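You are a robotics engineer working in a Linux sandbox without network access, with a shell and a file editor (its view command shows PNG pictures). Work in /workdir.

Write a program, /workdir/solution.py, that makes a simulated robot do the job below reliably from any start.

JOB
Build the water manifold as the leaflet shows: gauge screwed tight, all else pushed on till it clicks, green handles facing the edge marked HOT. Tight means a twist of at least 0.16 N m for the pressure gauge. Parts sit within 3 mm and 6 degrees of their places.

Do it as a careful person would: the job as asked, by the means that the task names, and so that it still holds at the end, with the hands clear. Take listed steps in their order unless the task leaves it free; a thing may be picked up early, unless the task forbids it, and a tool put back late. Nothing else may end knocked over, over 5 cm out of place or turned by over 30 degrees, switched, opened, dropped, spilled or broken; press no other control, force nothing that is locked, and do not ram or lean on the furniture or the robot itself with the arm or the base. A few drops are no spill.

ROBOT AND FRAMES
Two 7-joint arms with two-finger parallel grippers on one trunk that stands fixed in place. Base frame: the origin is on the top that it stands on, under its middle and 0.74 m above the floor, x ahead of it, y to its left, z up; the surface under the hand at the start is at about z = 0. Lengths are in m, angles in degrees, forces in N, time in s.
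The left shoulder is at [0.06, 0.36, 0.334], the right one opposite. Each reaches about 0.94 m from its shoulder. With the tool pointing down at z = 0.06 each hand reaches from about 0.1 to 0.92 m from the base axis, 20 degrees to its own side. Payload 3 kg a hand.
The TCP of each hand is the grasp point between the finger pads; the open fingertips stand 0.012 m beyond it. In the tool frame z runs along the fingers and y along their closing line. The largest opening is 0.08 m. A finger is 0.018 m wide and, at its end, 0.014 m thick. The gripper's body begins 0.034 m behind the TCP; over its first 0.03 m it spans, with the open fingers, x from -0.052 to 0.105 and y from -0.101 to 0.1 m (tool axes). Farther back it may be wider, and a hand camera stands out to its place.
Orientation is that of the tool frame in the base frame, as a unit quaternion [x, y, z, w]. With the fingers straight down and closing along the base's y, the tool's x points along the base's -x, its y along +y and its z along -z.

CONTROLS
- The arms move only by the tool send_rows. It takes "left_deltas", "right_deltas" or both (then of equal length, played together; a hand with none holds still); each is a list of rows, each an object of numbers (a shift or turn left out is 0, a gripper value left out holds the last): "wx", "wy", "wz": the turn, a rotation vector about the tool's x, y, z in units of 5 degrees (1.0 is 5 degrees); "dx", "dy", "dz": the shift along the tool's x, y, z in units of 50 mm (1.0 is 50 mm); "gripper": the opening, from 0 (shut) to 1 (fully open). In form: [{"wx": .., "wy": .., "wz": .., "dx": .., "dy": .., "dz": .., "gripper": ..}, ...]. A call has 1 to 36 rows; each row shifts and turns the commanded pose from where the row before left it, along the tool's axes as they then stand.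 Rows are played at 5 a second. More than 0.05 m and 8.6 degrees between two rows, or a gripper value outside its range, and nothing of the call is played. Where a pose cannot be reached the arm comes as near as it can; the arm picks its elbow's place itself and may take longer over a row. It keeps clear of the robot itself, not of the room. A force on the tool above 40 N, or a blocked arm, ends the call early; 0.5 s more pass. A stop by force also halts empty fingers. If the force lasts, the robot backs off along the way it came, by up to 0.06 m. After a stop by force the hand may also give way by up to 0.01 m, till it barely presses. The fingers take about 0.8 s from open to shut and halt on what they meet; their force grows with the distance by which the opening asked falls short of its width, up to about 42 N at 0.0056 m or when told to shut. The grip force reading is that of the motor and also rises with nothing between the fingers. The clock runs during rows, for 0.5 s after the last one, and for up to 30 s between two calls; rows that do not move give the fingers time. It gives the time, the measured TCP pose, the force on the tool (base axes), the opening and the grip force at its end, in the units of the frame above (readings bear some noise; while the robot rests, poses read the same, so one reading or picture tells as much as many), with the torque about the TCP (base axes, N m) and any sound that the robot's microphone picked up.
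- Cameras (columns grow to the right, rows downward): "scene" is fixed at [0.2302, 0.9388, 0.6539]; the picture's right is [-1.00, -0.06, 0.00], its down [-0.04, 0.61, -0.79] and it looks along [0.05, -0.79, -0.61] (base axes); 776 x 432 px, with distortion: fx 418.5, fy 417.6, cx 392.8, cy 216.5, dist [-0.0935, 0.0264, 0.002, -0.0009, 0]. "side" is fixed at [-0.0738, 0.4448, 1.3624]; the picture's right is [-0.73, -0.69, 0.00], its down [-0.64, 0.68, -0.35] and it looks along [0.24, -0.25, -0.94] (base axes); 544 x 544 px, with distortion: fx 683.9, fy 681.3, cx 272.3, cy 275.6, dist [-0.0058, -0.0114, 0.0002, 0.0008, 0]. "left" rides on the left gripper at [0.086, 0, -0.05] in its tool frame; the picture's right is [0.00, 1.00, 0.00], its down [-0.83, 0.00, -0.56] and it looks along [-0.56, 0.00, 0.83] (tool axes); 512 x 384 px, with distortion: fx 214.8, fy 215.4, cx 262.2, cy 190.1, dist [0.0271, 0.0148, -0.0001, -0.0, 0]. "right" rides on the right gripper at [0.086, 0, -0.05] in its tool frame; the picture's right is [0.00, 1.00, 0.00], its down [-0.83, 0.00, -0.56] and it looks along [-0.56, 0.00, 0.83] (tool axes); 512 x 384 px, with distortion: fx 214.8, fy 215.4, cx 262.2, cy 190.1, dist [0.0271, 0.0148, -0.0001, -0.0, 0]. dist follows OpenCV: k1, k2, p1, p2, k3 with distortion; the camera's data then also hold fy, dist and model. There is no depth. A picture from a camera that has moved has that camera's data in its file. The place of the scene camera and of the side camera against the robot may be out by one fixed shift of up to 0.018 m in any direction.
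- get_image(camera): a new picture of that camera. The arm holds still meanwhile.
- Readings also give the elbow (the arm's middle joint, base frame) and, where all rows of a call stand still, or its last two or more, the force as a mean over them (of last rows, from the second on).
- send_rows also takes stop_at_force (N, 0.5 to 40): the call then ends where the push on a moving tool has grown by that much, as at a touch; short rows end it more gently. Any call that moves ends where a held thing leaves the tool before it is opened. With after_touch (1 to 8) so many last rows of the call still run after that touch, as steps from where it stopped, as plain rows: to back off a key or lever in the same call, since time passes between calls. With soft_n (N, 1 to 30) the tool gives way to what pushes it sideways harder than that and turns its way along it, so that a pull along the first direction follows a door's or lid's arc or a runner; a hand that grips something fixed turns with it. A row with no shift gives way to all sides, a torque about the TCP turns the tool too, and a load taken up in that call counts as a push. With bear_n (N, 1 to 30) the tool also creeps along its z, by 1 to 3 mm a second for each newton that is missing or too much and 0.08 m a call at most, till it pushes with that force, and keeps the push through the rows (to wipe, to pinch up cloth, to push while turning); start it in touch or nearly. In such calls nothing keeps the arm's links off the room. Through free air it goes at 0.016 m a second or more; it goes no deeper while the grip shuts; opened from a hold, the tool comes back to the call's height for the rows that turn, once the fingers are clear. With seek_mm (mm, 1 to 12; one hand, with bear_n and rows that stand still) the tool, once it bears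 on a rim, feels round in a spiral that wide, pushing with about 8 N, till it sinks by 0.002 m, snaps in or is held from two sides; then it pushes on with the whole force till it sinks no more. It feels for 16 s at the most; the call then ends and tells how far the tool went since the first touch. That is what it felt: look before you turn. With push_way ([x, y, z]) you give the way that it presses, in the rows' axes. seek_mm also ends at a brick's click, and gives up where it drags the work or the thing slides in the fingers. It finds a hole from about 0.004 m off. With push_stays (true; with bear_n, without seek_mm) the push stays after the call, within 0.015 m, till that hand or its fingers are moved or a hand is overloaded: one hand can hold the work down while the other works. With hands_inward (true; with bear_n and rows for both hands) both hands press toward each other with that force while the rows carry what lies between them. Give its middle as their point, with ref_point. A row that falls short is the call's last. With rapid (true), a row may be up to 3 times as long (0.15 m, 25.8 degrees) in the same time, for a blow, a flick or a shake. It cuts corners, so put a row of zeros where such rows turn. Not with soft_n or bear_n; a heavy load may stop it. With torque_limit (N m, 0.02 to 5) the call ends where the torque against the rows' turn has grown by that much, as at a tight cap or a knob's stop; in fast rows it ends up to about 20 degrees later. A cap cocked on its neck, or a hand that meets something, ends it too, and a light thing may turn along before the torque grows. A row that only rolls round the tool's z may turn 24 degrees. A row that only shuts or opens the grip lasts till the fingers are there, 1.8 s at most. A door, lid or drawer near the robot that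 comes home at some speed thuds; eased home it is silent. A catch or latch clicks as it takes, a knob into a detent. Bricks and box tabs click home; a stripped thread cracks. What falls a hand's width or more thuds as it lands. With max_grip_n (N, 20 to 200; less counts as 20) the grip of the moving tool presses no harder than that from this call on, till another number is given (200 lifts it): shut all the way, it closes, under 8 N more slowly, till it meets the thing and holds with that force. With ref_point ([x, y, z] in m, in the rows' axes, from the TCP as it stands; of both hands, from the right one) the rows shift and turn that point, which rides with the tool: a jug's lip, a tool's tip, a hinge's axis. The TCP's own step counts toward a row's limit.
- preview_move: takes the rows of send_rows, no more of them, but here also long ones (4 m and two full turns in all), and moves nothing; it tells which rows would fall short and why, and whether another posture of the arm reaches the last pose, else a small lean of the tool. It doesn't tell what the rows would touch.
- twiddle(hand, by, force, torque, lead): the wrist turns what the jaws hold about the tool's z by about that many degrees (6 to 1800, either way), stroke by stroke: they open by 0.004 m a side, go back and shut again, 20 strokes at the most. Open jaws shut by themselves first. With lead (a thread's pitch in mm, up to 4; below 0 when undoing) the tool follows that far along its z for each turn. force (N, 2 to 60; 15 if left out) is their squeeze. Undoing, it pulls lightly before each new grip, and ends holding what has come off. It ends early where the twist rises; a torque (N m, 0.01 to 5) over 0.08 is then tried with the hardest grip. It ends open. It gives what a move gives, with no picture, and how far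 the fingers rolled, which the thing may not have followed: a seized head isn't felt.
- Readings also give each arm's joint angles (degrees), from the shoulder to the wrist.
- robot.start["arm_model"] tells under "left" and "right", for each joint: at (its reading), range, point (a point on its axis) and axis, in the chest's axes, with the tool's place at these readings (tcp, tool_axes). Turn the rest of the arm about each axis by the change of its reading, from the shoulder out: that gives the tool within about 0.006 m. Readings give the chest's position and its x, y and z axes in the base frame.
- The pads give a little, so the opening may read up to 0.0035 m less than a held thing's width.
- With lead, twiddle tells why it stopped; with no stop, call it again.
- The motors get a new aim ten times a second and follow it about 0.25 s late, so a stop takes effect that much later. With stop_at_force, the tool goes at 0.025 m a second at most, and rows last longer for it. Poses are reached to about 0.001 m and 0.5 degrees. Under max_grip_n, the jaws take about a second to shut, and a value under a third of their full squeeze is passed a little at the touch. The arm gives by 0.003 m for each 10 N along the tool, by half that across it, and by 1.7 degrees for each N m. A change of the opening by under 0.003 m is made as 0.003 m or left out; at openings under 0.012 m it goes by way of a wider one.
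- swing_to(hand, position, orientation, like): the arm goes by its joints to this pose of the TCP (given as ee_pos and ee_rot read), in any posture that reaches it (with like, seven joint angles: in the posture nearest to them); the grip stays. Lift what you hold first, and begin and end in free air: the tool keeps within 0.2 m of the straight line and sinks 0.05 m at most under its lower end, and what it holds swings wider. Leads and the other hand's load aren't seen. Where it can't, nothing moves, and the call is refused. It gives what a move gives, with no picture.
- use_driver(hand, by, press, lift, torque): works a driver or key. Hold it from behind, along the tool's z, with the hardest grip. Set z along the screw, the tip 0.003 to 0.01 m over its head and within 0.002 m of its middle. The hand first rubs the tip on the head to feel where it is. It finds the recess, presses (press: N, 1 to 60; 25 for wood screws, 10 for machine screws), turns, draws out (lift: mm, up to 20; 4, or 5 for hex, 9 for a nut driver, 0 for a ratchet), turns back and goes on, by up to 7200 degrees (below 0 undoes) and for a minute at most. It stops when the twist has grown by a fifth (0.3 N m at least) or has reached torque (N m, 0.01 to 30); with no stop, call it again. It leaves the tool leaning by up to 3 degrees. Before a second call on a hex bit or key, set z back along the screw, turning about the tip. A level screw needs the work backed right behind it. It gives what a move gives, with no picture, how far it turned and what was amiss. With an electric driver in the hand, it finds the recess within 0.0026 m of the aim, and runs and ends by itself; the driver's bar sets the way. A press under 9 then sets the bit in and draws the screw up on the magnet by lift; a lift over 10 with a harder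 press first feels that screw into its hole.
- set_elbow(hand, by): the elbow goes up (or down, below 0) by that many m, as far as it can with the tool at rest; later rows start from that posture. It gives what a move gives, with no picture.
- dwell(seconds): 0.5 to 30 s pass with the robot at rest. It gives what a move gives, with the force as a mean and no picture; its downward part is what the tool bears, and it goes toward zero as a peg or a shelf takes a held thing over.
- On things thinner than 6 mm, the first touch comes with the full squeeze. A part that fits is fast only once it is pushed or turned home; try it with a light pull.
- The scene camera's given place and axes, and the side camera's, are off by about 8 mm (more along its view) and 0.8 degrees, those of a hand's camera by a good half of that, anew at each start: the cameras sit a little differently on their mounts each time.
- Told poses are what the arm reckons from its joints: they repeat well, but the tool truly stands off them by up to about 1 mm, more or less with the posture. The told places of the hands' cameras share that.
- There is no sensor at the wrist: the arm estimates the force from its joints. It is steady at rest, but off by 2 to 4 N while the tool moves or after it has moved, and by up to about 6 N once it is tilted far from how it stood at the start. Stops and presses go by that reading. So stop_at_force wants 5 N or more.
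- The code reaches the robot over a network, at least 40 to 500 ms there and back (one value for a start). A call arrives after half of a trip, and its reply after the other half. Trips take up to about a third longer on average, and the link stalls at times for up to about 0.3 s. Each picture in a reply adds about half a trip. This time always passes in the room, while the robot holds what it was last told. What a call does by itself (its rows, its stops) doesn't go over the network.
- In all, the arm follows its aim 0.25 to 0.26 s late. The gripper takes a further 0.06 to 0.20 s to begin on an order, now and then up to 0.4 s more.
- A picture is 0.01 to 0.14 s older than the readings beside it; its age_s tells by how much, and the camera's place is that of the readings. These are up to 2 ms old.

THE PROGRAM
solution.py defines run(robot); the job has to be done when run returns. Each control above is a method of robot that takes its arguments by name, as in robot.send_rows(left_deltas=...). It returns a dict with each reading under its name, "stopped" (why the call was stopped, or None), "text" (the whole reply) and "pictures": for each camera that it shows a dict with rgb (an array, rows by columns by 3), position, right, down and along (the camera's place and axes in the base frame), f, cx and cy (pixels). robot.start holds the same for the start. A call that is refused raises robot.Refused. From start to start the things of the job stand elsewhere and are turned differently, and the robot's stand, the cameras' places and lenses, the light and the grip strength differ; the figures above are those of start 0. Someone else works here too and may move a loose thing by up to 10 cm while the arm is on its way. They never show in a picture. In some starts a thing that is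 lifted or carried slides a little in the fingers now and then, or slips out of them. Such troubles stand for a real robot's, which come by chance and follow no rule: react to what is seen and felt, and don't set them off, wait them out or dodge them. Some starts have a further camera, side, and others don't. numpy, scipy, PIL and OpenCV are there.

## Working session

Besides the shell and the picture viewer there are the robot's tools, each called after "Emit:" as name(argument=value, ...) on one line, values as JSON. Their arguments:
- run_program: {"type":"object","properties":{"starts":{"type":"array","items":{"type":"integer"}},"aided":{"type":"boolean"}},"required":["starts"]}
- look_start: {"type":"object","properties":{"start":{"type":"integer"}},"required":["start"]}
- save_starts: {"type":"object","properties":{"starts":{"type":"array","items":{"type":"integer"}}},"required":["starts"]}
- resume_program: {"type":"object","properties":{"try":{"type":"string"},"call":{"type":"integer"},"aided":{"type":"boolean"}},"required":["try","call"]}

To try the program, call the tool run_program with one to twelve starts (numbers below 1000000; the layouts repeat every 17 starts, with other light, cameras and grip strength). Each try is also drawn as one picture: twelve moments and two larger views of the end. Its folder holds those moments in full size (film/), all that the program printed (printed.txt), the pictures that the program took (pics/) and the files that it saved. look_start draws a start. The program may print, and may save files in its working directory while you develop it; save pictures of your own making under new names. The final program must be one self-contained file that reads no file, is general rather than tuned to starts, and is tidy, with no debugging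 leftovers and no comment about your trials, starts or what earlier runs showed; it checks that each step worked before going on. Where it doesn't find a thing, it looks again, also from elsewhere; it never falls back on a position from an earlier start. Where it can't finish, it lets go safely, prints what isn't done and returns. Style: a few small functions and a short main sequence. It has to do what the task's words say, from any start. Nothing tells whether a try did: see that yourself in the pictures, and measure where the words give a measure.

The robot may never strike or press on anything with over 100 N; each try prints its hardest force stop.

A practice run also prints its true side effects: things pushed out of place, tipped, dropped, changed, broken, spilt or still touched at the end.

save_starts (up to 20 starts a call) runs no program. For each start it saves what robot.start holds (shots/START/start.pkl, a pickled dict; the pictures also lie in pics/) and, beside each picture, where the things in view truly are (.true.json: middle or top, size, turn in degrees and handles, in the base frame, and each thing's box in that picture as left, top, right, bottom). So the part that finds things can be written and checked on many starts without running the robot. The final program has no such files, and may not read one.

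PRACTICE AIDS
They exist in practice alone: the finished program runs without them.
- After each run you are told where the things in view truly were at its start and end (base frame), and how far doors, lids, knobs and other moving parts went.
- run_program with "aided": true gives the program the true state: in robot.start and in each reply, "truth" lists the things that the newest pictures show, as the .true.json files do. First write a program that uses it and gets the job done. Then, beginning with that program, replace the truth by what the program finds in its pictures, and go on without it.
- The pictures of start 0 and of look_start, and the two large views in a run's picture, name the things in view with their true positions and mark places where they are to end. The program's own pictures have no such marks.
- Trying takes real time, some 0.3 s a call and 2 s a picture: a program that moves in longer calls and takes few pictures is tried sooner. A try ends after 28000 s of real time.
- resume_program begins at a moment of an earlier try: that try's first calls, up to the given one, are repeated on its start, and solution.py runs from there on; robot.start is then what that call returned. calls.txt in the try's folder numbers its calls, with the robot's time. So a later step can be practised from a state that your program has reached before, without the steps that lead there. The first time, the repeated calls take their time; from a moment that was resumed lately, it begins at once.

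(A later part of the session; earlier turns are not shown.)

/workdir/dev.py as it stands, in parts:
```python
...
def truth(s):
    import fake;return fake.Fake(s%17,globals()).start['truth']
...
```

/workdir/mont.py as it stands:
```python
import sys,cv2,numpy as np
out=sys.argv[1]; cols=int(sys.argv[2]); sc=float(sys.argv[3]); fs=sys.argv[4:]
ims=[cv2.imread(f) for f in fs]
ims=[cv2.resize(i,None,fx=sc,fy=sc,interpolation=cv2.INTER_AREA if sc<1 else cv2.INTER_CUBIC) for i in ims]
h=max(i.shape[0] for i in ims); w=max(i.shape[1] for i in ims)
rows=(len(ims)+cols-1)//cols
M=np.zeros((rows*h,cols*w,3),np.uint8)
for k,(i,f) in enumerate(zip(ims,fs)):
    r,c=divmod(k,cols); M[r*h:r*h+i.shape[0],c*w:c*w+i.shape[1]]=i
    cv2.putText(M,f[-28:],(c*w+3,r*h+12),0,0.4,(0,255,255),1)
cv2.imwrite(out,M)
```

```bash
cd /workdir; cat runs/014_start1/log.txt | cut -c1-330 | head -150
```

```text
3 pic 1 right
5 pic 2 right
7 pic 3 right
9 pic 4 right
11 pic 5 right
14 pic 6 right
19 pic 7 right
22 pic 8 right
24 pic 9 right
26 pic 10 right
29 pic 11 left
31 pic 12 left
34 pic 13 left
36 pic 14 left
38 pic 15 left
40 pic 16 left
## stock [('gau', 369, -195), ('val', 238, -53), ('val', 138, -23), ('val', 414, -113), ('val', 303, -60), ('val', 483, -51), ('val', 112, -105), ('arr', 236, -195), ('arr', 301, -194), ('blu', 231, 531), ('blu', 341, 530), ('blu', 286, 580), ('red', 341, 580), ('red', 231, 580), ('red', 286, 530), ('end', 245, 461), ('end', 471
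## move left gauge on cold port 6
41 send l  g0.83 t76 [376.5 559.5 191.9] F [-0.8  0.2  0.4] w 0.0659 0.0 
45 pic 17 left
## hover gauge 0.369 [ 0.369 -0.195  0.008] [ 0.37  -0.195  0.008] | est [ 369.9 -194.7    8. ] 90.0 true arrestor [ 300. -195.   53.] -98.0
46 send l   t84 [ 369.6 -194.7  100.6] F [ 0.8 -0.8  1.6] w 0.0659 0.1 
47 send l {'stop_at_force': 12}  t87 [ 369.7 -194.3   45.2] F [ 0.2 -0.8  2.5] w 0.0659 0.0 
48 send l  g0.00 t88 [ 369.7 -194.8   46.8] F [ 0.  -0.1  4.3] w 0.0491 28.0 
49 pic 18 left
## load 0.339 [-0.03   0.05   0.072] [ 0.   -0.89 -0.  ] | est [ 370.2 -194.1    8.1] 90.0 true arrestor [ 300. -195.   53.] -98.0
50 send l {'stop_at_force': 12}  t92 [ 369.9 -194.5  100.6] F [-0.1  0.3 -1.6] w 0.0491 28.1 
51 pic 19 left
## load 0.431 [ 0.455 -0.125 -0.222] [-0.   -1.59 -0.  ] | est [ 371.4 -193.6   61.6] 90.0 true arrestor [ 300. -195.   53.] -98.0
53 pic 20 left
## load 0.413 [ 0.567  0.32  -0.229] [ 0.    -1.776 -0.   ] | est [364.4  45.2 108.4] 59.9 true ed valve [297. -62.  30.] -70.0
54 send l {'stop_at_force': 12}  t97 [363.6  44.9 122.3] F [-1.  -0.3  0.2] w 0.0491 28.4 
55 send l {'stop_at_force': 6}  t99 [363.2  44.7 112.7] F [-0.4 -0.3  1.9] w 0.0491 28.0 ["stopped in row 5 (left hand): the force on the tool changed by as much as was asked; the commanded pose now lies on the row's line, as far along as the tool got"]
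56 send l {'bear_n': 8, 'seek_mm': 4}  t104 [363.2  44.7 112.7] F [0.6 0.1 1.9] w 0.0491 27.4 ['the left tool went since the first touch: [0.0, 0.0, 0.0]', 'stopped in row 3 (left hand): it sank and bears again, or is held from two sides; the commanded pose is now the measured one']
57 twid l {'by': 720, 'lead': 1.4, 'torque': 0.28}  t147 [363.   44.4 111.1] F [-0.2  0.2 -0.1] w 0.0741 0.0 ['fingers rolled: 720.0', 'strokes: 5']
58 twid l {'by': 720, 'lead': 1.4, 'torque': 0.28}  t211 [362.9  44.6 108.9] F [0.  0.1 1.6] w 0.0736 0.0 ['fingers rolled: 683.0', 'strokes: 7', 'stopped: the twist at the wrist rose to the torque asked for']
## screwed [-0.177 -0.488  1.102]
59 send l  g0.92 t212 [362.9  44.6 108.8] F [0.2 0.1 1.4] w 0.0736 0.0 
60 send l   t213 [362.4  44.6 149. ] F [ 0.3 -0.1 -0.5] w 0.0736 0.1 
61 pic 21 left
## fitted gauge on cold port 6 0.414
## move left end stop on cold port 5
62 send l  g0.52 t216 [362.4  44.5 148.7] F [ 0.3  0.  -0.6] w 0.0417 0.1 
66 pic 22 left
## hover end stop 0.281 [0.471 0.382 0.   ] [0.47  0.382 0.   ] | est [470.  381.7   0. ] 90.0 true end stop [303. 458.  15.] -65.0
67 send l   t222 [469.9 381.3  90.3] F [ 0.7 -2.1 -0.1] w 0.0417 0.0 
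68 send l {'stop_at_force': 12}  t225 [469.9 381.6  19.6] F [ 0.4 -1.1  1.5] w 0.0417 0.1 
69 send l  g0.00 t226 [469.7 381.6  19.7] F [ 0.7 -1.2  1.2] w 0.0262 28.2 
70 pic 23 left
## load 0.411 [ 0.774 -0.272 -1.365] [ 0.    -2.042 -0.   ] | est [471.1 382.7  -1.3] 90.0 true end stop [303. 458.  15.] -65.0
71 send l {'stop_at_force': 12}  t230 [470.  382.3  89.7] F [-0.5 -0.5 -1.3] w 0.0262 28.3 
72 pic 24 left
## load 0.421 [ 1.063 -0.085 -1.425] [-0.    -3.132 -0.   ] | est [471.5 384.   68.6] 90.0 true end stop [303. 458.  15.] -65.0
75 pic 25 left
## load 0.35 [ 1.395 -0.07  -1.476] [-0.    -3.962  0.   ] | est [364.7 105.5 107.6] 104.9 true ed valve [297. -62.  30.] -70.0
76 send l {'stop_at_force': 12}  t237 [363.2 103.4 102.5] F [-2.1 -1.6  0.7] w 0.0262 27.7 
77 send l {'stop_at_force': 6}  t239 [363.  102.6  80.8] F [-1. -1.  4.] w 0.0262 28.1 ["stopped in row 8 (left hand): the force on the tool changed by as much as was asked; the commanded pose now lies on the row's line, as far along as the tool got"]
78 send l {'bear_n': 30, 'seek_mm': 4}  t245 [363.  102.3  79.5] F [0.2 0.7 1.7] w 0.0262 28.3 ['the left tool went since the first touch: [-0.0002, -0.0004, -0.0012]', 'heard: snap', 'stopped in row 3 (left hand): it sank and bears again, or is held from two sides; the commanded pose is now the measured one']
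## pushed [-0.201 -0.878 -0.2  ]
79 pic 26 left
## load 0.129 [ 1.37   0.148 -1.425] [-0.   -2.99 -0.  ] | est [364.1 104.8  58.4] 104.4 true ed valve [297. -62.  30.] -70.0
80 send l   t246 [363.  102.4  79.5] F [  3.8  -1.9 -11.1] w 0.0262 27.8 
81 send l  g0.52 t248 [363.  102.3  79.5] F [-0.4  0.5  1.2] w 0.0421 0.0 
82 send l   t249 [362.5 102.8 131.7] F [ 0.1 -0.9 -1.4] w 0.0421 0.1 
83 pic 27 left
## fitted end stop on cold port 5 0.24
## move right end stop on hot port 3
84 send r  g0.52 t252 [ 481.6 -360.1  428.5] F [-1.2 -1.4 -0.9] w 0.042 0.1 
91 pic 28 right
## hover end stop 0.461 [0.304 0.459 0.   ] [0.304 0.458 0.   ] | est [304.1 458.4   0. ] 90.0 true end stop [303. 458.  15.] -65.0
92 send r   t268 [304.5 457.8  90.9] F [-0.2 -1.8  0.3] w 0.042 0.1 
93 send r {'stop_at_force': 12}  t271 [303.8 458.3  19.6] F [-2.4 -1.1  0. ] w 0.042 0.2 
94 send r  g0.00 t272 [304.  458.1  19.4] F [-2.4 -1.  -0.4] w 0.026 27.6 
95 pic 29 right
## load 0.212 [-0.949 -0.003  0.651] [ 0.    -8.344 -0.   ] | est [304.3 456.5   0.8] 90.1 true end stop [304. 458.  15.] -65.0
96 send r {'stop_at_force': 12}  t276 [304.2 458.3  89.4] F [-0.4 -1.6 -0.1] w 0.026 27.9 
97 pic 30 right
## load 0.254 [-0.932  0.302  0.971] [ 0.    -5.047 -0.   ] | est [304.6 457.9  71. ] 90.1 true end stop [304. 458.  85.] -65.0
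104 pic 31 right
## load 0.327 [-0.289 -1.466  0.506] [-0.    -4.028 -0.   ] | est [269.8 217.4 109.8] 180.0 true end stop [269. 219. 124.] 25.0
105 send r {'stop_at_force': 12}  t289 [268.3 220.  102. ] F [-0.1  0.   2. ] w 0.026 28.0 
106 send r {'stop_at_force': 6}  t290 [268.  219.8  96.3] F [ 1.3 -1.1  0.3] w 0.026 27.9 ["stopped in row 4 (right hand): the force on the tool changed by as much as was asked; the commanded pose now lies on the row's line, as far along as the tool got"]
107 send r {'bear_n': 30, 'seek_mm': 4}  t293 [267.5 219.   79.4] F [ 0.3 -0.5  1.4] w 0.026 28.4 ['the right tool went since the first touch: [-0.0004, -0.0006, -0.0166]', 'heard: snap', 'stopped in row 3 (right hand): it sank and bears again, or is held from two sides; the commanded pose is now the measured one']
## pushed [-0.936 -0.364  0.   ]
108 pic 32 right
## load 0.246 [-0.302 -1.398  0.419] [ 0.    -3.841  0.   ] | est [268.5 217.8  60.4] 180.1 true end stop [267. 219.  75.] 25.0
109 send r   t294 [267.5 219.   79.4] F [ 1.8  2.8 -6.7] w 0.026 28.2 
110 send r  g0.52 t296 [267.5 219.   79.3] F [ 0.2 -1.1  0.5] w 0.042 0.0 
111 send r   t297 [267.2 218.8 131.1] F [ 0.9  0.8 -2.6] w 0.042 0.1 
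112 pic 33 right
## fitted end stop on hot port 3 0.353
## move left end stop on hot port 6
113 send l  g0.52 t299 [290.6 734.2 365.7] F [ 0.2 -1.1 -0.5] w 0.0421 0.0 
120 pic 34 left
## hover end stop 0.288 [0.245 0.461 0.   ] [0.246 0.46  0.   ] | est [246.  460.2   0. ] 90.0 true end stop [244. 461.  15.] -90.0
121 send l   t312 [246.6 459.8  90.4] F [ 0.2 -0.7  0.8] w 0.0421 0.2 
122 send l {'stop_at_force': 12}  t316 [245.5 459.9  20. ] F [-0.6 -0.2  1.9] w 0.0421 0.0 
123 send l  g0.00 t317 [245.4 459.8  20.2] F [-0.8  0.4  2.5] w 0.0263 28.4 
124 pic 35 left
## load 0.44 [-0.487 -1.24   0.341] [ 0.     1.762 -0.   ] | est [247.1 459.6   0.4] 90.0 true end stop [244. 461.  15.] -90.0
125 send l {'stop_at_force': 12}  t320 [245.1 460.3  89.8] F [ 0.   0.  -1.7] w 0.0263 27.8 
126 pic 36 left
## load 0.383 [-0.448 -0.76   0.347] [-0.     1.676  0.   ] | est [246.4 459.9  70. ] 90.0 true end stop [244. 462.  85.] -90.0
127 swing_to REFUSED it found no way there; nothing moved
129 swing_to REFUSED it found no way there; nothing moved
133 pic 37 left
## load 0.44 [-0.953  0.053  0.662] [0.    1.221 0.   ] | est [265.5  45.  109.7] -30.0 true end stop [269.  45. 124.] 150.0
134 send l {'stop_at_force': 12}  t330 [267.5  45.7 102.9] F [ 0.  -2.2  0.3] w 0.0263 27.7 
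135 send l {'stop_at_force': 6}  t331 [268.1  45.2  98.8] F [-1.2 -1.6 -0.3] w 0.0263 27.8 ["stopped in row 4 (left hand): the force on the tool changed by as much as was asked; the commanded pose now lies on the row's line, as far along as the tool got"]
136 send l {'bear_n': 30, 'seek_mm': 4}  t335 [265.   44.6  79.3] F [ 0.6 -1.6  1.8] w 0.0263 27.7 ['the left tool went since the first touch: [-0.002, -0.0001, -0.0184]', 'heard: snap', 'stopped in row 3 (left hand): it sank and bears again, or is held from two sides; the commanded pose is now the measured one']
## pushed [-2.439 -0.866 -0.898]
137 pic 38 left
## load 0.343 [ 0.409 -0.119  1.398] [0.    0.378 0.   ] | est [265.4  44.4  60.5] -30.2 true end stop [267.  45.  75.] 150.0
138 send l   t336 [265.1  44.6  79.3] F [ 0.9 -2.4 -9.9] w 0.0263 27.8 
139 send l  g0.52 t337 [265.1  44.6  79.2] F [-0.1 -1.2  1.1] w 0.0423 0.1 
140 send l   t338 [265.4  44.7 131.3] F [ 1.3 -1.2 -2. ] w 0.0423 0.0 
141 pic 39 left
## fitted end stop on hot port 6 0.184
## move right valve on cold port 2
142 send r  g0.52 t340 [ 481.5 -360.4  428.4] F [-0.2 -1.2  0.8] w 0.042 0.0 
148 pic 40 right
## hover valve 0.344 [ 0.414 -0.113  0.   ] [ 0.414 -0.114  0.   ] | est [ 413.7 -113.8    0. ] -71.6 true ed valve [ 408. -115.   30.] -72.0
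149 send r   t350 [ 414.4 -114.   118. ] F [-0.7 -2.2 -0.5] w 0.042 0.0 
150 send r {'stop_at_force': 12}  t354 [ 413.6 -113.7   48.4] F [-0.9 -0.2  0.7] w 0.042 0.1 
151 send r  g0.00 t356 [ 413.4 -113.9   48.1] F [-0.2 -0.2  0.7] w 0.026 28.0 
152 pic 41 right
## load 0.375 [ 0.524  0.039 -1.421] [ 0.     4.279 -0.403] | est [ 410.8 -114.8   -1.3] -72.0 true ed valve [ 408. -115.   30.] -72.0
153 send r {'stop_at_force': 12}  t359 [ 413.1 -113.8  118.2] F [ 0.  -2.5 -2.6] w 0.026 27.2 
154 pic 42 right
## load 0.371 [ 1.209  0.082 -1.275] [0.    3.206 0.179] | est [ 412.  -114.1   68.9] -71.4 true ed valve [ 408. -115.  100.] -72.0
156 pic 43 right
## load 0.357 [ 1.566  0.308 -1.114] [ 0.     2.115 -0.217] | est [363.5 277.4 107.7] 270.0 true ed valve [358. 277. 139.] -91.0
157 send r {'stop_at_force': 12}  t365 [364.1 277.1 131.5] F [-0.6 -1.5 -0.3] w 0.026 28.0 
158 send r {'stop_at_force': 6}  t367 [364.3 276.9 119.8] F [-0.7  0.4 -1. ] w 0.026 28.2 ["stopped in row 7 (right hand): the force on the tool changed by as much as was asked; the commanded pose now lies on the row's line, as far along as the tool got"]
159 send r {'bear_n': 30, 'seek_mm': 4}  t370 [363.9 277.4 108.1] F [ 0.1 -2.   0.8] w 0.026 28.0 ['the right tool went since the first touch: [-0.0002, 0.0003, -0.011]', 'heard: snap', 'stopped in row 3 (right hand): it sank and bears again, or is held from two sides; the commanded pose is now the measured one']
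## pushed [0.004 0.08  0.   ]
160 pic 44 right
## load 0.329 [ 1.315  0.341 -0.412] [ 0.     1.811 -0.175] | est [364.  277.3  59.6] 269.8 true ed valve [358. 277.  90.] -91.0
161 send r   t371 [363.9 277.4 108.1] F [ 1.5  0.9 -5. ] w 0.026 28.0 
162 send r  g0.52 t372 [364.  277.4 108.1] F [ 0.5 -1.7  0.5] w 0.042 0.0 
163 send r   t373 [364.8 277.5 160.5] F [ 0.4  0.  -1.3] w 0.042 0.1 
164 pic 45 right
## fitted valve on cold port 2 0.307
## move right valve on cold port 4
165 send r  g0.52 t374 [364.8 277.7 160.1] F [ 0.3  0.1 -1.2] w 0.042 0.0 
167 pic 46 right
## hover valve 0.332 [ 0.483 -0.051  0.   ] [ 0.483 -0.051  0.   ] | est [482.7 -51.3   0. ] -61.1 true ed valve [477. -54.  30.] -62.0
168 send r   t378 [483.1 -50.6 118.1] F [-0.7 -0.6  0.9] w 0.042 0.0 
169 send r {'stop_at_force': 12}  t381 [482.6 -50.9  47.8] F [-0.9 -1.9  0.5] w 0.042 0.1 
170 send r  g0.00 t382 [482.6 -51.9  47.9] F [ 0.7 -2.1  0.4] w 0.026 28.7 
```

View /workdir/runs/014_start1/film.png

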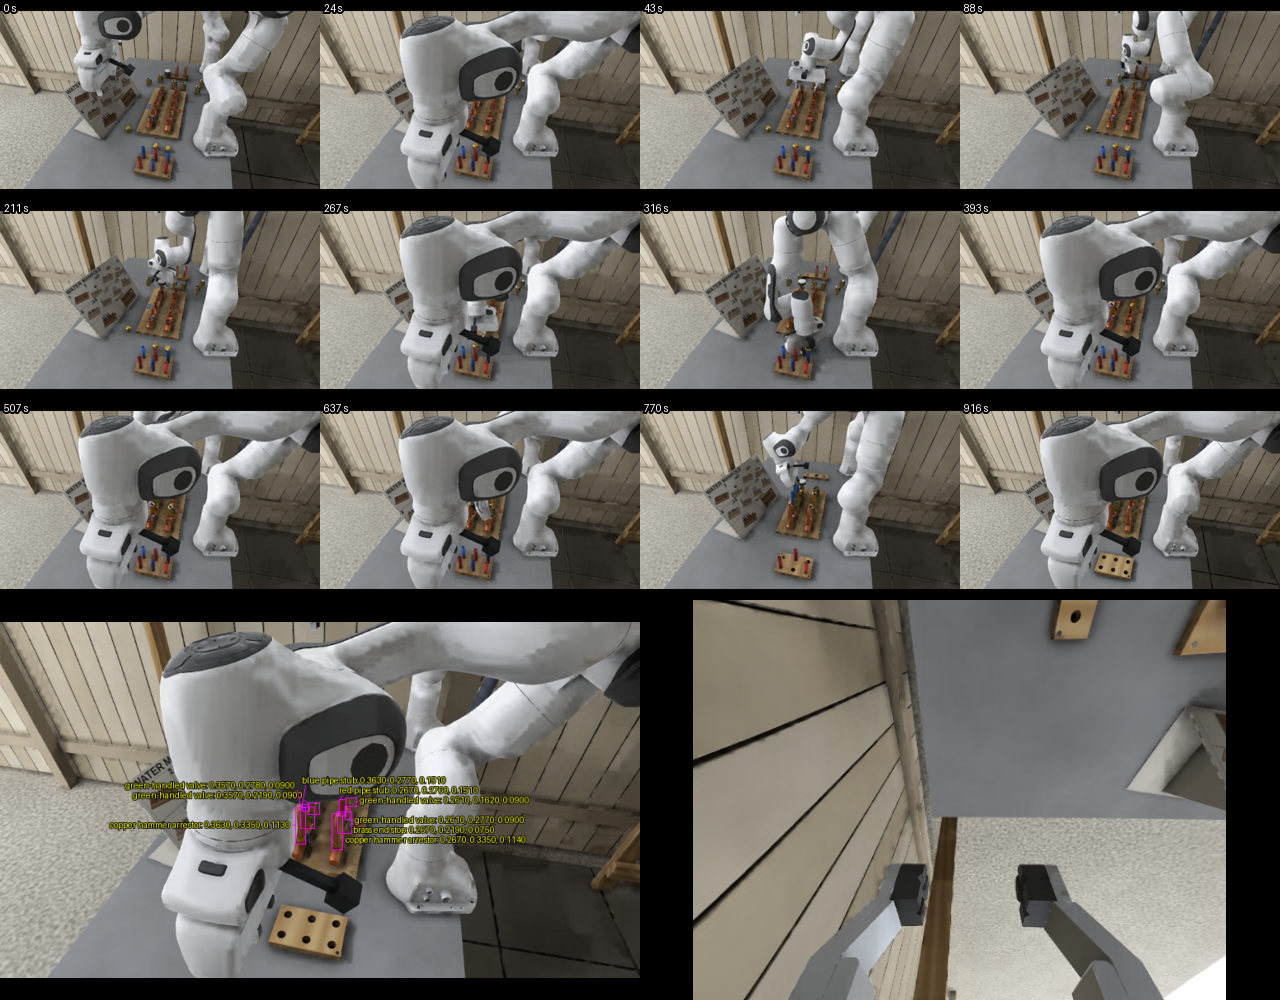

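```bash
cd /workdir; grep -v " pic " runs/014_start1/log.txt | sed -n '116,400p' | sed -e 's/stopped in row.*$//' -e "s/'the \(left\|right\) tool went since the first touch//" | grep -E "^##|bear_n|force': 6|cpu" | cut -c1-190 | grep -v "^## load" | head -90
```

```text
## fitted valve on cold port 4 0.338
## move left valve on cold port 3
## hover valve 0.34 [ 0.112 -0.105  0.   ] [ 0.11  -0.106  0.   ] | est [ 109.8 -105.7    0. ] -62.2 true ed valve [ 105. -109.   30.] -62.0
200 send l {'stop_at_force': 6}  t431 [364.4 219.2 119.8] F [ 0.5  0.4 -1.3] w 0.0259 28.3 ["
201 send l {'bear_n': 30, 'seek_mm': 4}  t434 [363.7 218.7 107.7] F [-1.  -0.5  4.7] w 0.026 27.7 [: [-0.0008, -0.0005, -0.0119]', 'heard: snap', '
## pushed [-0.232 -0.539 -0.5  ]
## fitted valve on cold port 3 0.38
## move right valve on hot port 2
## hover valve 0.38 [ 0.138 -0.023  0.   ] [ 0.138 -0.024  0.   ] | est [137.9 -24.    0. ] -58.3 true ed valve [132. -27.  30.] -58.0
221 send r {'stop_at_force': 6}  t462 [268.6 276.8 117.8] F [-0.1 -1.  -5.7] w 0.026 27.8 ["
222 send r {'bear_n': 30, 'seek_mm': 4}  t481 [269.3 277.1 107.7] F [-1.1 -1.1 -1. ] w 0.026 28.2 [: [0.0009, 0.0001, -0.0068]', 'heard: snap', '
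## pushed [ 1.051 -0.184  0.2  ]
## fitted valve on hot port 2 0.412
## move right valve on hot port 4
## hover valve 0.336 [ 0.303 -0.06   0.   ] [ 0.303 -0.06   0.   ] | est [303.4 -60.1   0. ] -69.4 true ed valve [297. -62.  30.] -70.0
245 send r {'stop_at_force': 6}  t515 [267.9 160.9 119.9] F [-0.3 -2.1 -1.2] w 0.026 27.8 ["
246 send r {'bear_n': 30, 'seek_mm': 4}  t518 [268.2 161.3 107.5] F [-1.6 -2.5  1.4] w 0.026 28.0 [: [0.0001, 0.0004, -0.0117]', 'heard: snap', '
## pushed [ 0.231  0.305 -0.302]
## fitted valve on hot port 4 0.371
## move left valve on hot port 5
## hover valve 0.367 [ 0.238 -0.053  0.   ] [ 0.236 -0.053  0.   ] | est [235.8 -52.8   0. ] 264.4 true ed valve [231. -53.  30.] -95.0
266 send l {'stop_at_force': 6}  t547 [267. 103. 119.] F [ 1.3  0.8 -1.7] w 0.0258 27.7 ["
267 send l {'bear_n': 30, 'seek_mm': 4}  t551 [266.9 102.7 107.7] F [-0.7  0.   3.2] w 0.0259 28.2 [: [-0.0002, -0.0002, -0.0095]', 'heard: snap', '
## pushed [-0.276 -0.628 -0.296]
## fitted valve on hot port 5 0.38
## move left arrestor on cold port 1
## hover arrestor 0.426 [ 0.301 -0.194  0.   ] [ 0.301 -0.195  0.   ] | est [ 301.1 -195.     0. ] 90.0 true arrestor [ 300. -195.   53.] -98.0
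286 send l {'stop_at_force': 6}  t578 [364.5 335.6 148.4] F [0.1 1.8 3.9] w 0.0214 28.2 ["
287 send l {'bear_n': 30, 'seek_mm': 4}  t588 [364.6 335.1 145.8] F [-1.   1.5  2.5] w 0.0214 27.6 [: [-0.0001, -0.0008, -0.0025]', 'heard: snap', '
## pushed [ 0.455 -0.784 -1.297]
## fitted arrestor on cold port 1 0.337
## move right arrestor on hot port 1
## hover arrestor 0.387 [ 0.236 -0.195  0.   ] [ 0.235 -0.196  0.   ] | est [ 234.6 -195.5    0. ] 90.0 true arrestor [ 235. -195.   53.] -98.0
307 send r {'stop_at_force': 6}  t620 [267.9 334.7 148.5] F [-0.6 -2.1  1.7] w 0.0216 27.7 
308 send r {'bear_n': 30, 'seek_mm': 4}  t637 [268.7 332.  147.2] F [-0.9  8.1  4.9] w 0.0214 28.6 [: [0.0008, -0.0029, -0.0015]']
## pushed [ 0.29  -2.931  0.106]
## fitted arrestor on hot port 1 0.352
## move left blue stub on cold port 2
## hover blue stub 0.263 [0.341 0.53  0.   ] [0.34 0.53 0.  ] | est [340.1 529.6   0. ] 90.0 true ipe stub [340. 530.  50.] -90.0
329 send l {'stop_at_force': 6}  t665 [363.2 276.8 186.4] F [0.8 1.7 3.5] w 0.0153 28.2 ["
330 send l {'bear_n': 30, 'seek_mm': 4}  t683 [362.9 277.3 184.5] F [ 1.7 -1.2  8.1] w 0.0153 28.5 [: [-0.0008, 0.0005, -0.0016]']
## pushed [-0.95   0.378 -1.2  ]
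## fitted blue stub on cold port 2 0.35
## move left blue stub on cold port 3
## hover blue stub 0.251 [0.286 0.58  0.   ] [0.285 0.58  0.   ] | est [285.3 579.6   0. ] 90.0 true ipe stub [285. 580.  50.] -90.0
350 send l {'stop_at_force': 6}  t707 [363.4 218.8 186.8] F [-0.2  0.4  4. ] w 0.0153 28.3 ["
351 send l {'bear_n': 30, 'seek_mm': 4}  t724 [363.2 217.6 185. ] F [2.5 3.1 9.2] w 0.0153 27.9 [: [-0.0002, -0.0011, -0.0016]']
## pushed [-0.673 -1.47  -1.4  ]
## fitted blue stub on cold port 3 0.307
## move left blue stub on cold port 4
## hover blue stub 0.273 [0.231 0.531 0.   ] [0.231 0.53  0.   ] | est [230.7 529.8   0. ] 90.0 true ipe stub [230. 530.  50.] -90.0
372 send l {'stop_at_force': 6}  t752 [364.6 161.9 202.9] F [0.5 2.2 1.5] w 0.0153 28.0 ["
373 send l {'bear_n': 30, 'seek_mm': 4}  t770 [364.4 161.2 185.5] F [4.  0.6 9.2] w 0.0153 27.9 [: [-0.0006, -0.0002, -0.0011]']
## pushed [-0.112 -0.233 -0.7  ]
## fitted blue stub on cold port 4 0.388
## move left red stub on hot port 2
## hover red stub 0.284 [0.341 0.58  0.   ] [0.341 0.58  0.   ] | est [340.8 579.9   0. ] 90.0 true ipe stub [340. 580.  50.] -90.0
393 send l {'stop_at_force': 6}  t799 [266.6 277.5 186.9] F [-0.5  1.   4.4] w 0.0153 28.3 ["
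394 send l {'bear_n': 30, 'seek_mm': 4}  t816 [266.5 276.4 185.5] F [1.5 1.9 7.5] w 0.0153 27.9 [: [-0.0005, -0.0009, -0.0011]']
## pushed [-0.477 -1.273 -0.8  ]
## fitted red stub on hot port 2 0.225
## move left red stub on hot port 4
## hover red stub 0.304 [0.286 0.53  0.   ] [0.285 0.53  0.   ] | est [285.1 529.6   0. ] 90.0 true ipe stub [285. 530.  50.] -90.0
415 send l {'stop_at_force': 6}  t845 [267.5 161.7 186.1] F [0.3 1.2 3. ] w 0.0153 27.8 ["
416 send l {'bear_n': 30, 'seek_mm': 4}  t862 [267.5 160.4 184.8] F [2.  2.1 8.8] w 0.0153 28.4 [: [-0.0003, -0.0011, -0.0012]']
## pushed [ 0.08  -0.955 -0.998]
## fitted red stub on hot port 4 0.277
## move left red stub on hot port 5
## hover red stub 0.341 [0.231 0.58  0.   ] [0.23 0.58 0.  ] | est [230.2 580.    0. ] 90.0 true ipe stub [230. 580.  50.] -90.0
438 send l {'stop_at_force': 6}  t893 [267.7 102.9 186.4] F [0.7 0.6 5.1] w 0.0153 27.7 ["
439 send l {'bear_n': 30, 'seek_mm': 4}  t910 [267.2 103.3 185.1] F [ 4.7 -0.6  9.3] w 0.0153 27.8 [: [-0.0005, 0.0001, -0.0013]']
## pushed [-0.05  -1.067 -0.789]
## fitted red stub on hot port 5 0.377
cpu 84
```

```bash
cd /workdir; grep "^## load" runs/014_start1/log.txt | sed -n '16,100p' | cut -c8-170; ls runs/014_start1/pics | head -12; ls runs/014_start1/pics | wc -l; tail -1 runs/014_start1/log.txt
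```

```text
 0.375 [ 0.524  0.039 -1.421] [ 0.     4.279 -0.403] | est [ 410.8 -114.8   -1.3] -72.0 true ed valve [ 408. -115.   30.] -72.0
 0.371 [ 1.209  0.082 -1.275] [0.    3.206 0.179] | est [ 412.  -114.1   68.9] -71.4 true ed valve [ 408. -115.  100.] -72.0
 0.357 [ 1.566  0.308 -1.114] [ 0.     2.115 -0.217] | est [363.5 277.4 107.7] 270.0 true ed valve [358. 277. 139.] -91.0
 0.329 [ 1.315  0.341 -0.412] [ 0.     1.811 -0.175] | est [364.  277.3  59.6] 269.8 true ed valve [358. 277.  90.] -91.0
 0.34 [ 0.096 -0.039 -1.533] [ 0.     4.206 -0.773] | est [479.8 -53.2  -1.4] -61.8 true ed valve [476. -55.  30.] -63.0
 0.352 [ 0.681 -0.307 -1.372] [ 0.     2.967 -0.96 ] | est [481.4 -52.4  67.9] -62.0 true ed valve [477. -54. 100.] -63.0
 0.375 [ 1.079  0.298 -1.652] [-0.     2.919 -0.546] | est [362.3 161.2 107.3] 269.6 true ed valve [357. 161. 139.] -91.0
 0.38 [0.235 0.147 0.026] [ 0.    -0.686 -0.841] | est [364.9 160.8  59.9] 268.7 true ed valve [357. 161.  90.] -92.0
 0.367 [ 0.634  0.974 -3.183] [-0.     4.569  1.962] | est [ 106.4 -104.4   -3. ] -60.2 true ed valve [ 105. -108.   30.] -62.0
 0.351 [ 0.981  0.965 -2.009] [-0.     0.408  2.005] | est [ 110.  -103.9   68.2] -60.2 true ed valve [ 105. -108.  100.] -62.0
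 0.362 [ 1.995  0.84  -2.164] [ 0.    -2.045  2.044] | est [367.4 219.1 106.4] -88.4 true ed valve [358. 219. 139.] -90.0
 0.332 [ 2.037  0.471 -4.095] [-0.     4.417 -0.315] | est [361.1 219.9  55.6] 269.7 true ed valve [358. 219.  90.] -90.0
 0.359 [-0.043 -0.111 -3.131] [-0.    -0.478 -0.698] | est [138.2 -23.9  -3.1] -59.0 true ed valve [132. -27.  30.] -58.0
 0.418 [-0.245 -0.122 -2.369] [-0.    -0.517  0.558] | est [137.4 -24.6  67.9] -57.7 true ed valve [132. -28. 100.] -58.0
 0.359 [-0.463 -0.163 -2.853] [ 0.     0.43  -5.015] | est [267.1 277.5 106. ] 265.0 true ed valve [261. 278. 138.] -89.0
 0.403 [ 0.855  0.053 -1.66 ] [-0.    -3.811 -0.437] | est [273.  277.   58.6] 269.8 true ed valve [262. 277.  90.] -90.0
 0.34 [ 1.44  -0.019 -1.076] [0.    0.961 0.163] | est [304.1 -60.   -1.1] -69.3 true ed valve [297. -63.  30.] -70.0
 0.348 [ 0.934 -0.225 -1.273] [ 0.     1.176 -0.031] | est [303.1 -61.   68.6] -69.6 true ed valve [297. -63. 100.] -70.0
 0.352 [ 1.09  -0.305 -1.218] [ 0.     2.02  -1.477] | est [268.  160.6 107.5] 268.6 true ed valve [262. 161. 139.] -91.0
 0.356 [ 1.993 -0.168 -1.573] [-0.     1.875 -1.293] | est [268.5 161.2  58.1] 268.7 true ed valve [261. 161.  90.] -91.0
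 0.371 [ 1.074  0.015 -2.809] [ 0.     0.195 -4.263] | est [236.9 -52.9  -2.8] 260.1 true ed valve [231. -52.  30.] -99.0
 0.421 [ 0.294  0.178 -1.901] [ 0.    -0.207 -4.352] | est [236.2 -52.8  68.1] 260.1 true ed valve [230. -52. 100.] -99.0
 0.366 [ 0.31   0.183 -1.864] [ 0.    -0.293 -3.567] | est [268.  103.4 106.6] 266.3 true ed valve [262. 104. 138.] -94.0
 0.36 [ 0.946  0.12  -1.475] [ 0.    -1.732 -2.523] | est [268.9 101.9  58.2] 267.3 true ed valve [261. 103.  90.] -93.0
 0.365 [-0.365  0.816 -1.039] [ 0.     0.418 -0.   ] | est [ 300.1 -194.7   -1. ] 90.0 true arrestor [ 300. -195.   53.] -98.0
 0.393 [ 0.283  0.798 -1.975] [ 0.     1.326 -0.   ] | est [ 298.5 -195.    52.7] 90.0 true arrestor [ 299. -195.  107.] -98.0
 0.349 [ 1.218  0.72  -1.962] [-0.     1.257 -0.   ] | est [364.2 335.6 106.8] 90.0 true arrestor [364. 335. 162.] -98.0
 0.329 [0.001 0.267 0.182] [ 0.    1.08 -0.  ] | est [361.3 334.9  58.9] 89.3 true arrestor [363. 335. 113.] -100.0
 0.364 [ 0.224 -0.579  0.604] [-0.     0.122  0.   ] | est [ 234.5 -195.     0.6] 90.0 true arrestor [ 235. -195.   53.] -98.0
 0.346 [-0.75  -0.761  1.543] [-0.    -0.346  0.   ] | est [ 234.5 -195.8   56.4] 90.0 true arrestor [ 235. -195.  108.] -98.0
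 0.353 [ 0.478 -0.962  0.966] [-0.    -0.892 -0.   ] | est [270.  335.6 109.3] 90.1 true arrestor [269. 335. 161.] -98.0
 0.35 [ 1.014 -0.27   0.48 ] [-0.     2.056 -0.   ] | est [266.6 333.8  60.7] 87.2 true arrestor [268. 333. 114.] -105.0
 0.33 [ 2.352 -0.294  1.115] [-0.    -9.093 -0.   ] | est [350.4 541.5   2.1] 89.6 true ipe stub [340. 530.  50.] -90.0
 0.368 [ 2.644 -0.625  0.351] [-0.   -7.36  0.  ] | est [348.6 539.4  56. ] 89.6 true ipe stub [340. 530. 105.] -90.0
 0.314 [ 2.506  0.044 -0.14 ] [ 0.    -9.819  0.   ] | est [380.6 274.6 151.2] 29.3 true ipe stub [364. 277. 200.] -150.0
 0.313 [3.988 0.145 0.91 ] [-0.    -8.355  0.   ] | est [379.3 274.6 101.7] 29.6 true ipe stub [363. 277. 151.] -148.0
 0.253 [ 2.459 -0.386 -0.226] [-0.    -6.032 -0.   ] | est [293.  588.    0.2] 89.8 true ipe stub [285. 580.  50.] -90.0
 0.381 [ 2.739 -0.116  0.498] [-0.    -8.282  0.   ] | est [295.2 590.7  55.8] 89.7 true ipe stub [285. 580. 105.] -90.0
 0.304 [3.324 0.503 0.053] [-0.    -8.945 -0.   ] | est [380.2 217.2 150.9] 29.5 true ipe stub [364. 220. 200.] -150.0
 0.319 [3.615 0.444 1.009] [-0.    -6.843 -0.   ] | est [376.6 216.8 101.2] 30.5 true ipe stub [363. 218. 151.] -146.0
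 0.372 [ 2.135 -0.325 -0.407] [ 0.    -7.132 -0.   ] | est [238.9 539.6   0.1] 89.8 true ipe stub [230. 530.  50.] -90.0
 0.411 [ 1.954 -0.406 -0.33 ] [ 0.    -6.555 -0.   ] | est [238.4 538.6  55.2] 89.8 true ipe stub [230. 530. 105.] -90.0
 0.273 [ 1.263  0.552 -0.309] [ 0.    -3.383 -0.   ] | est [369.2 162.  150. ] 44.6 true ipe stub [363. 161. 200.] -135.0
 0.357 [2.319 0.434 0.322] [ 0.    -7.263  0.   ] | est [377.4 162.1 101.3] 43.9 true ipe stub [363. 161. 151.] -131.0
 0.312 [ 1.698  0.358 -0.465] [ 0.    -8.355 -0.   ] | est [354.1 584.5   0.5] 89.8 true ipe stub [340. 579.  50.] -90.0
 0.4 [ 1.829  0.331 -0.875] [-0.    -5.663 -0.   ] | est [350.3 583.1  54.5] 89.9 true ipe stub [340. 579. 105.] -90.0
 0.33 [ 1.761  0.756 -1.48 ] [-0.    -6.009 -0.   ] | est [278.2 276.2 148.9] 59.7 true ipe stub [267. 278. 200.] -120.0
 0.325 [ 0.87   0.698 -1.21 ] [-0.    -7.369 -0.   ] | est [278.8 275.1  99.8] 60.5 true ipe stub [267. 276. 151.] -110.0
 0.318 [ 2.227  0.084 -0.309] [-0.    -7.132  0.   ] | est [296.7 534.9   0.4] 89.9 true ipe stub [285. 530.  50.] -90.0
 0.395 [ 2.587 -0.006 -0.772] [ 0.   -5.94 -0.  ] | est [295.3 533.9  54.5] 89.9 true ipe stub [285. 530. 105.] -90.0
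 0.323 [1.738 0.237 0.035] [ 0.   -5.68 -0.  ] | est [277.5 159.5 150.6] 59.8 true ipe stub [268. 161. 200.] -120.0
 0.355 [2.286 0.214 0.268] [ 0.    -6.132 -0.   ] | est [278.9 159.1 100.8] 60.1 true ipe stub [268. 160. 151.] -110.0
 0.353 [ 1.714  0.998 -0.35 ] [ 0.    -6.094  0.   ] | est [240.3 583.4   0.2] 89.9 true ipe stub [230. 580.  50.] -90.0
 0.383 [ 1.591  1.029 -0.315] [-0.    -6.522 -0.   ] | est [241.  583.9  55.5] 89.9 true ipe stub [230. 580. 105.] -90.0
 0.361 [ 1.223  1.004 -1.013] [ 0.    -5.544  0.   ] | est [276.1 100.4 149.5] 44.7 true ipe stub [267. 104. 200.] -135.0
 0.344 [ 1.568  1.432 -0.567] [-0.    -2.939 -0.   ] | est [274.1 101.1  99.8] 45.3 true ipe stub [267. 103. 151.] -125.0
000_left.json
000_left.png
000_right.json
000_right.png
000_scene.json
000_scene.png
000_side.json
000_side.png
003_right.json
003_right.png
006_right.json
006_right.png
254
cpu 84
```

```bash
cd /workdir; grep -E "^(329|330|331|332|333|372|373|307|308|309|310|286|287) " runs/014_start1/log.txt | cut -c1-420; python - <<'EOF'
from dev import *
print({t['name']:t['size'] for t in truth(1)})
EOF
ls runs/014_start1/pics | sed -n '9,254p' | grep png | tr '\n' ' '
```

```text
286 send l {'stop_at_force': 6}  t578 [364.5 335.6 148.4] F [0.1 1.8 3.9] w 0.0214 28.2 ["stopped in row 8 (left hand): the force on the tool changed by as much as was asked; the commanded pose now lies on the row's line, as far along as the tool got"]
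287 send l {'bear_n': 30, 'seek_mm': 4}  t588 [364.6 335.1 145.8] F [-1.   1.5  2.5] w 0.0214 27.6 ['the left tool went since the first touch: [-0.0001, -0.0008, -0.0025]', 'heard: snap', 'stopped in row 3 (left hand): it sank and bears again, or is held from two sides; the commanded pose is now the measured one']
307 send r {'stop_at_force': 6}  t620 [267.9 334.7 148.5] F [-0.6 -2.1  1.7] w 0.0216 27.7 
308 send r {'bear_n': 30, 'seek_mm': 4}  t637 [268.7 332.  147.2] F [-0.9  8.1  4.9] w 0.0214 28.6 ['the right tool went since the first touch: [0.0008, -0.0029, -0.0015]']
309 pic 86 right
310 send r   t638 [268.5 331.5 147.3] F [-0.5  9.5  0.2] w 0.0214 28.0 
329 send l {'stop_at_force': 6}  t665 [363.2 276.8 186.4] F [0.8 1.7 3.5] w 0.0153 28.2 ["stopped in row 8 (left hand): the force on the tool changed by as much as was asked; the commanded pose now lies on the row's line, as far along as the tool got"]
330 send l {'bear_n': 30, 'seek_mm': 4}  t683 [362.9 277.3 184.5] F [ 1.7 -1.2  8.1] w 0.0153 28.5 ['the left tool went since the first touch: [-0.0008, 0.0005, -0.0016]']
331 pic 92 left
332 send l   t684 [361.9 277.4 184.8] F [ 2.  -1.4  1.1] w 0.0153 28.0 
333 send l  g0.40 t685 [361.  278.1 183.6] F [ 0.9 -0.4  1.7] w 0.0323 0.0 
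372 send l {'stop_at_force': 6}  t752 [364.6 161.9 202.9] F [0.5 2.2 1.5] w 0.0153 28.0 ["stopped in row 4 (left hand): the force on the tool changed by as much as was asked; the commanded pose now lies on the row's line, as far along as the tool got"]
373 send l {'bear_n': 30, 'seek_mm': 4}  t770 [364.4 161.2 185.5] F [4.  0.6 9.2] w 0.0153 27.9 ['the left tool went since the first touch: [-0.0006, -0.0002, -0.0011]']
{'copper hammer arrestor': [0.027, 0.027, 0.106], 'green-handled valve': [0.027, 0.038, 0.06], 'red pipe stub': [0.016, 0.016, 0.1], 'brass end stop': [0.027, 0.027, 0.03], 'blue pipe stub': [0.016, 0.016, 0.1]}
003_right.png 006_right.png 008_right.png 011_right.png 013_right.png 017_right.png 023_right.png 027_right.png 029_right.png 032_right.png 035_left.png 038_left.png 041_left.png 044_left.png 046_left.png 048_left.png 055_left.png 060_left.png 062_left.png 065_left.png 076_left.png 081_left.png 086_left.png 088_left.png 091_left.png 096_left.png 100_left.png 110_right.png 114_right.png 116_right.png 124_right.png 128_right.png 132_right.png 141_left.png 146_left.png 148_left.png 155_left.png 160_left.png 164_left.png 171_right.png 176_right.png 178_right.png 180_right.png 184_right.png 189_right.png 192_right.png 196_right.png 198_right.png 201_right.png 206_right.png 210_right.png 215_left.png 220_left.png 222_left.png 225_left.png 229_left.png 233_left.png 238_right.png 242_right.png 244_right.png 247_right.png 252_right.png 256_right.png 261_right.png 265_right.png 267_right.png 273_right.png 277_right.png 281_right.png 285_left.png 290_left.png 292_left.png 295_left.png 299_left.png 303_left.png 306_left.png 311_left.png 313_left.png 316_left.png 320_left.png 324_left.png 329_right.png 333_right.png 335_right.png 338_right.png 343_right.png 347_right.png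 352_left.png 356_left.png 358_left.png 361_left.png 366_left.png 370_left.png 374_left.png 378_left.png 380_left.png 383_left.png 388_left.png 392_left.png 396_left.png 400_left.png 402_left.png 406_left.png 411_left.png 415_left.png 419_left.png 423_left.png 425_left.png 428_left.png 433_left.png 437_left.png 441_left.png 445_left.png 447_left.png 451_left.png 456_left.png 460_left.png 465_left.png 469_left.png 471_left.png 475_left.png 480_left.png 484_left.png 
```

```bash
cd /workdir; python mont.py v/a.png 4 0.75 runs/014_start1/pics/{060_left,086_left,110_right,114_right,176_right,180_right,311_left,316_left,356_left,361_left,366_left,370_left}.png
```

```text
(no output)
```

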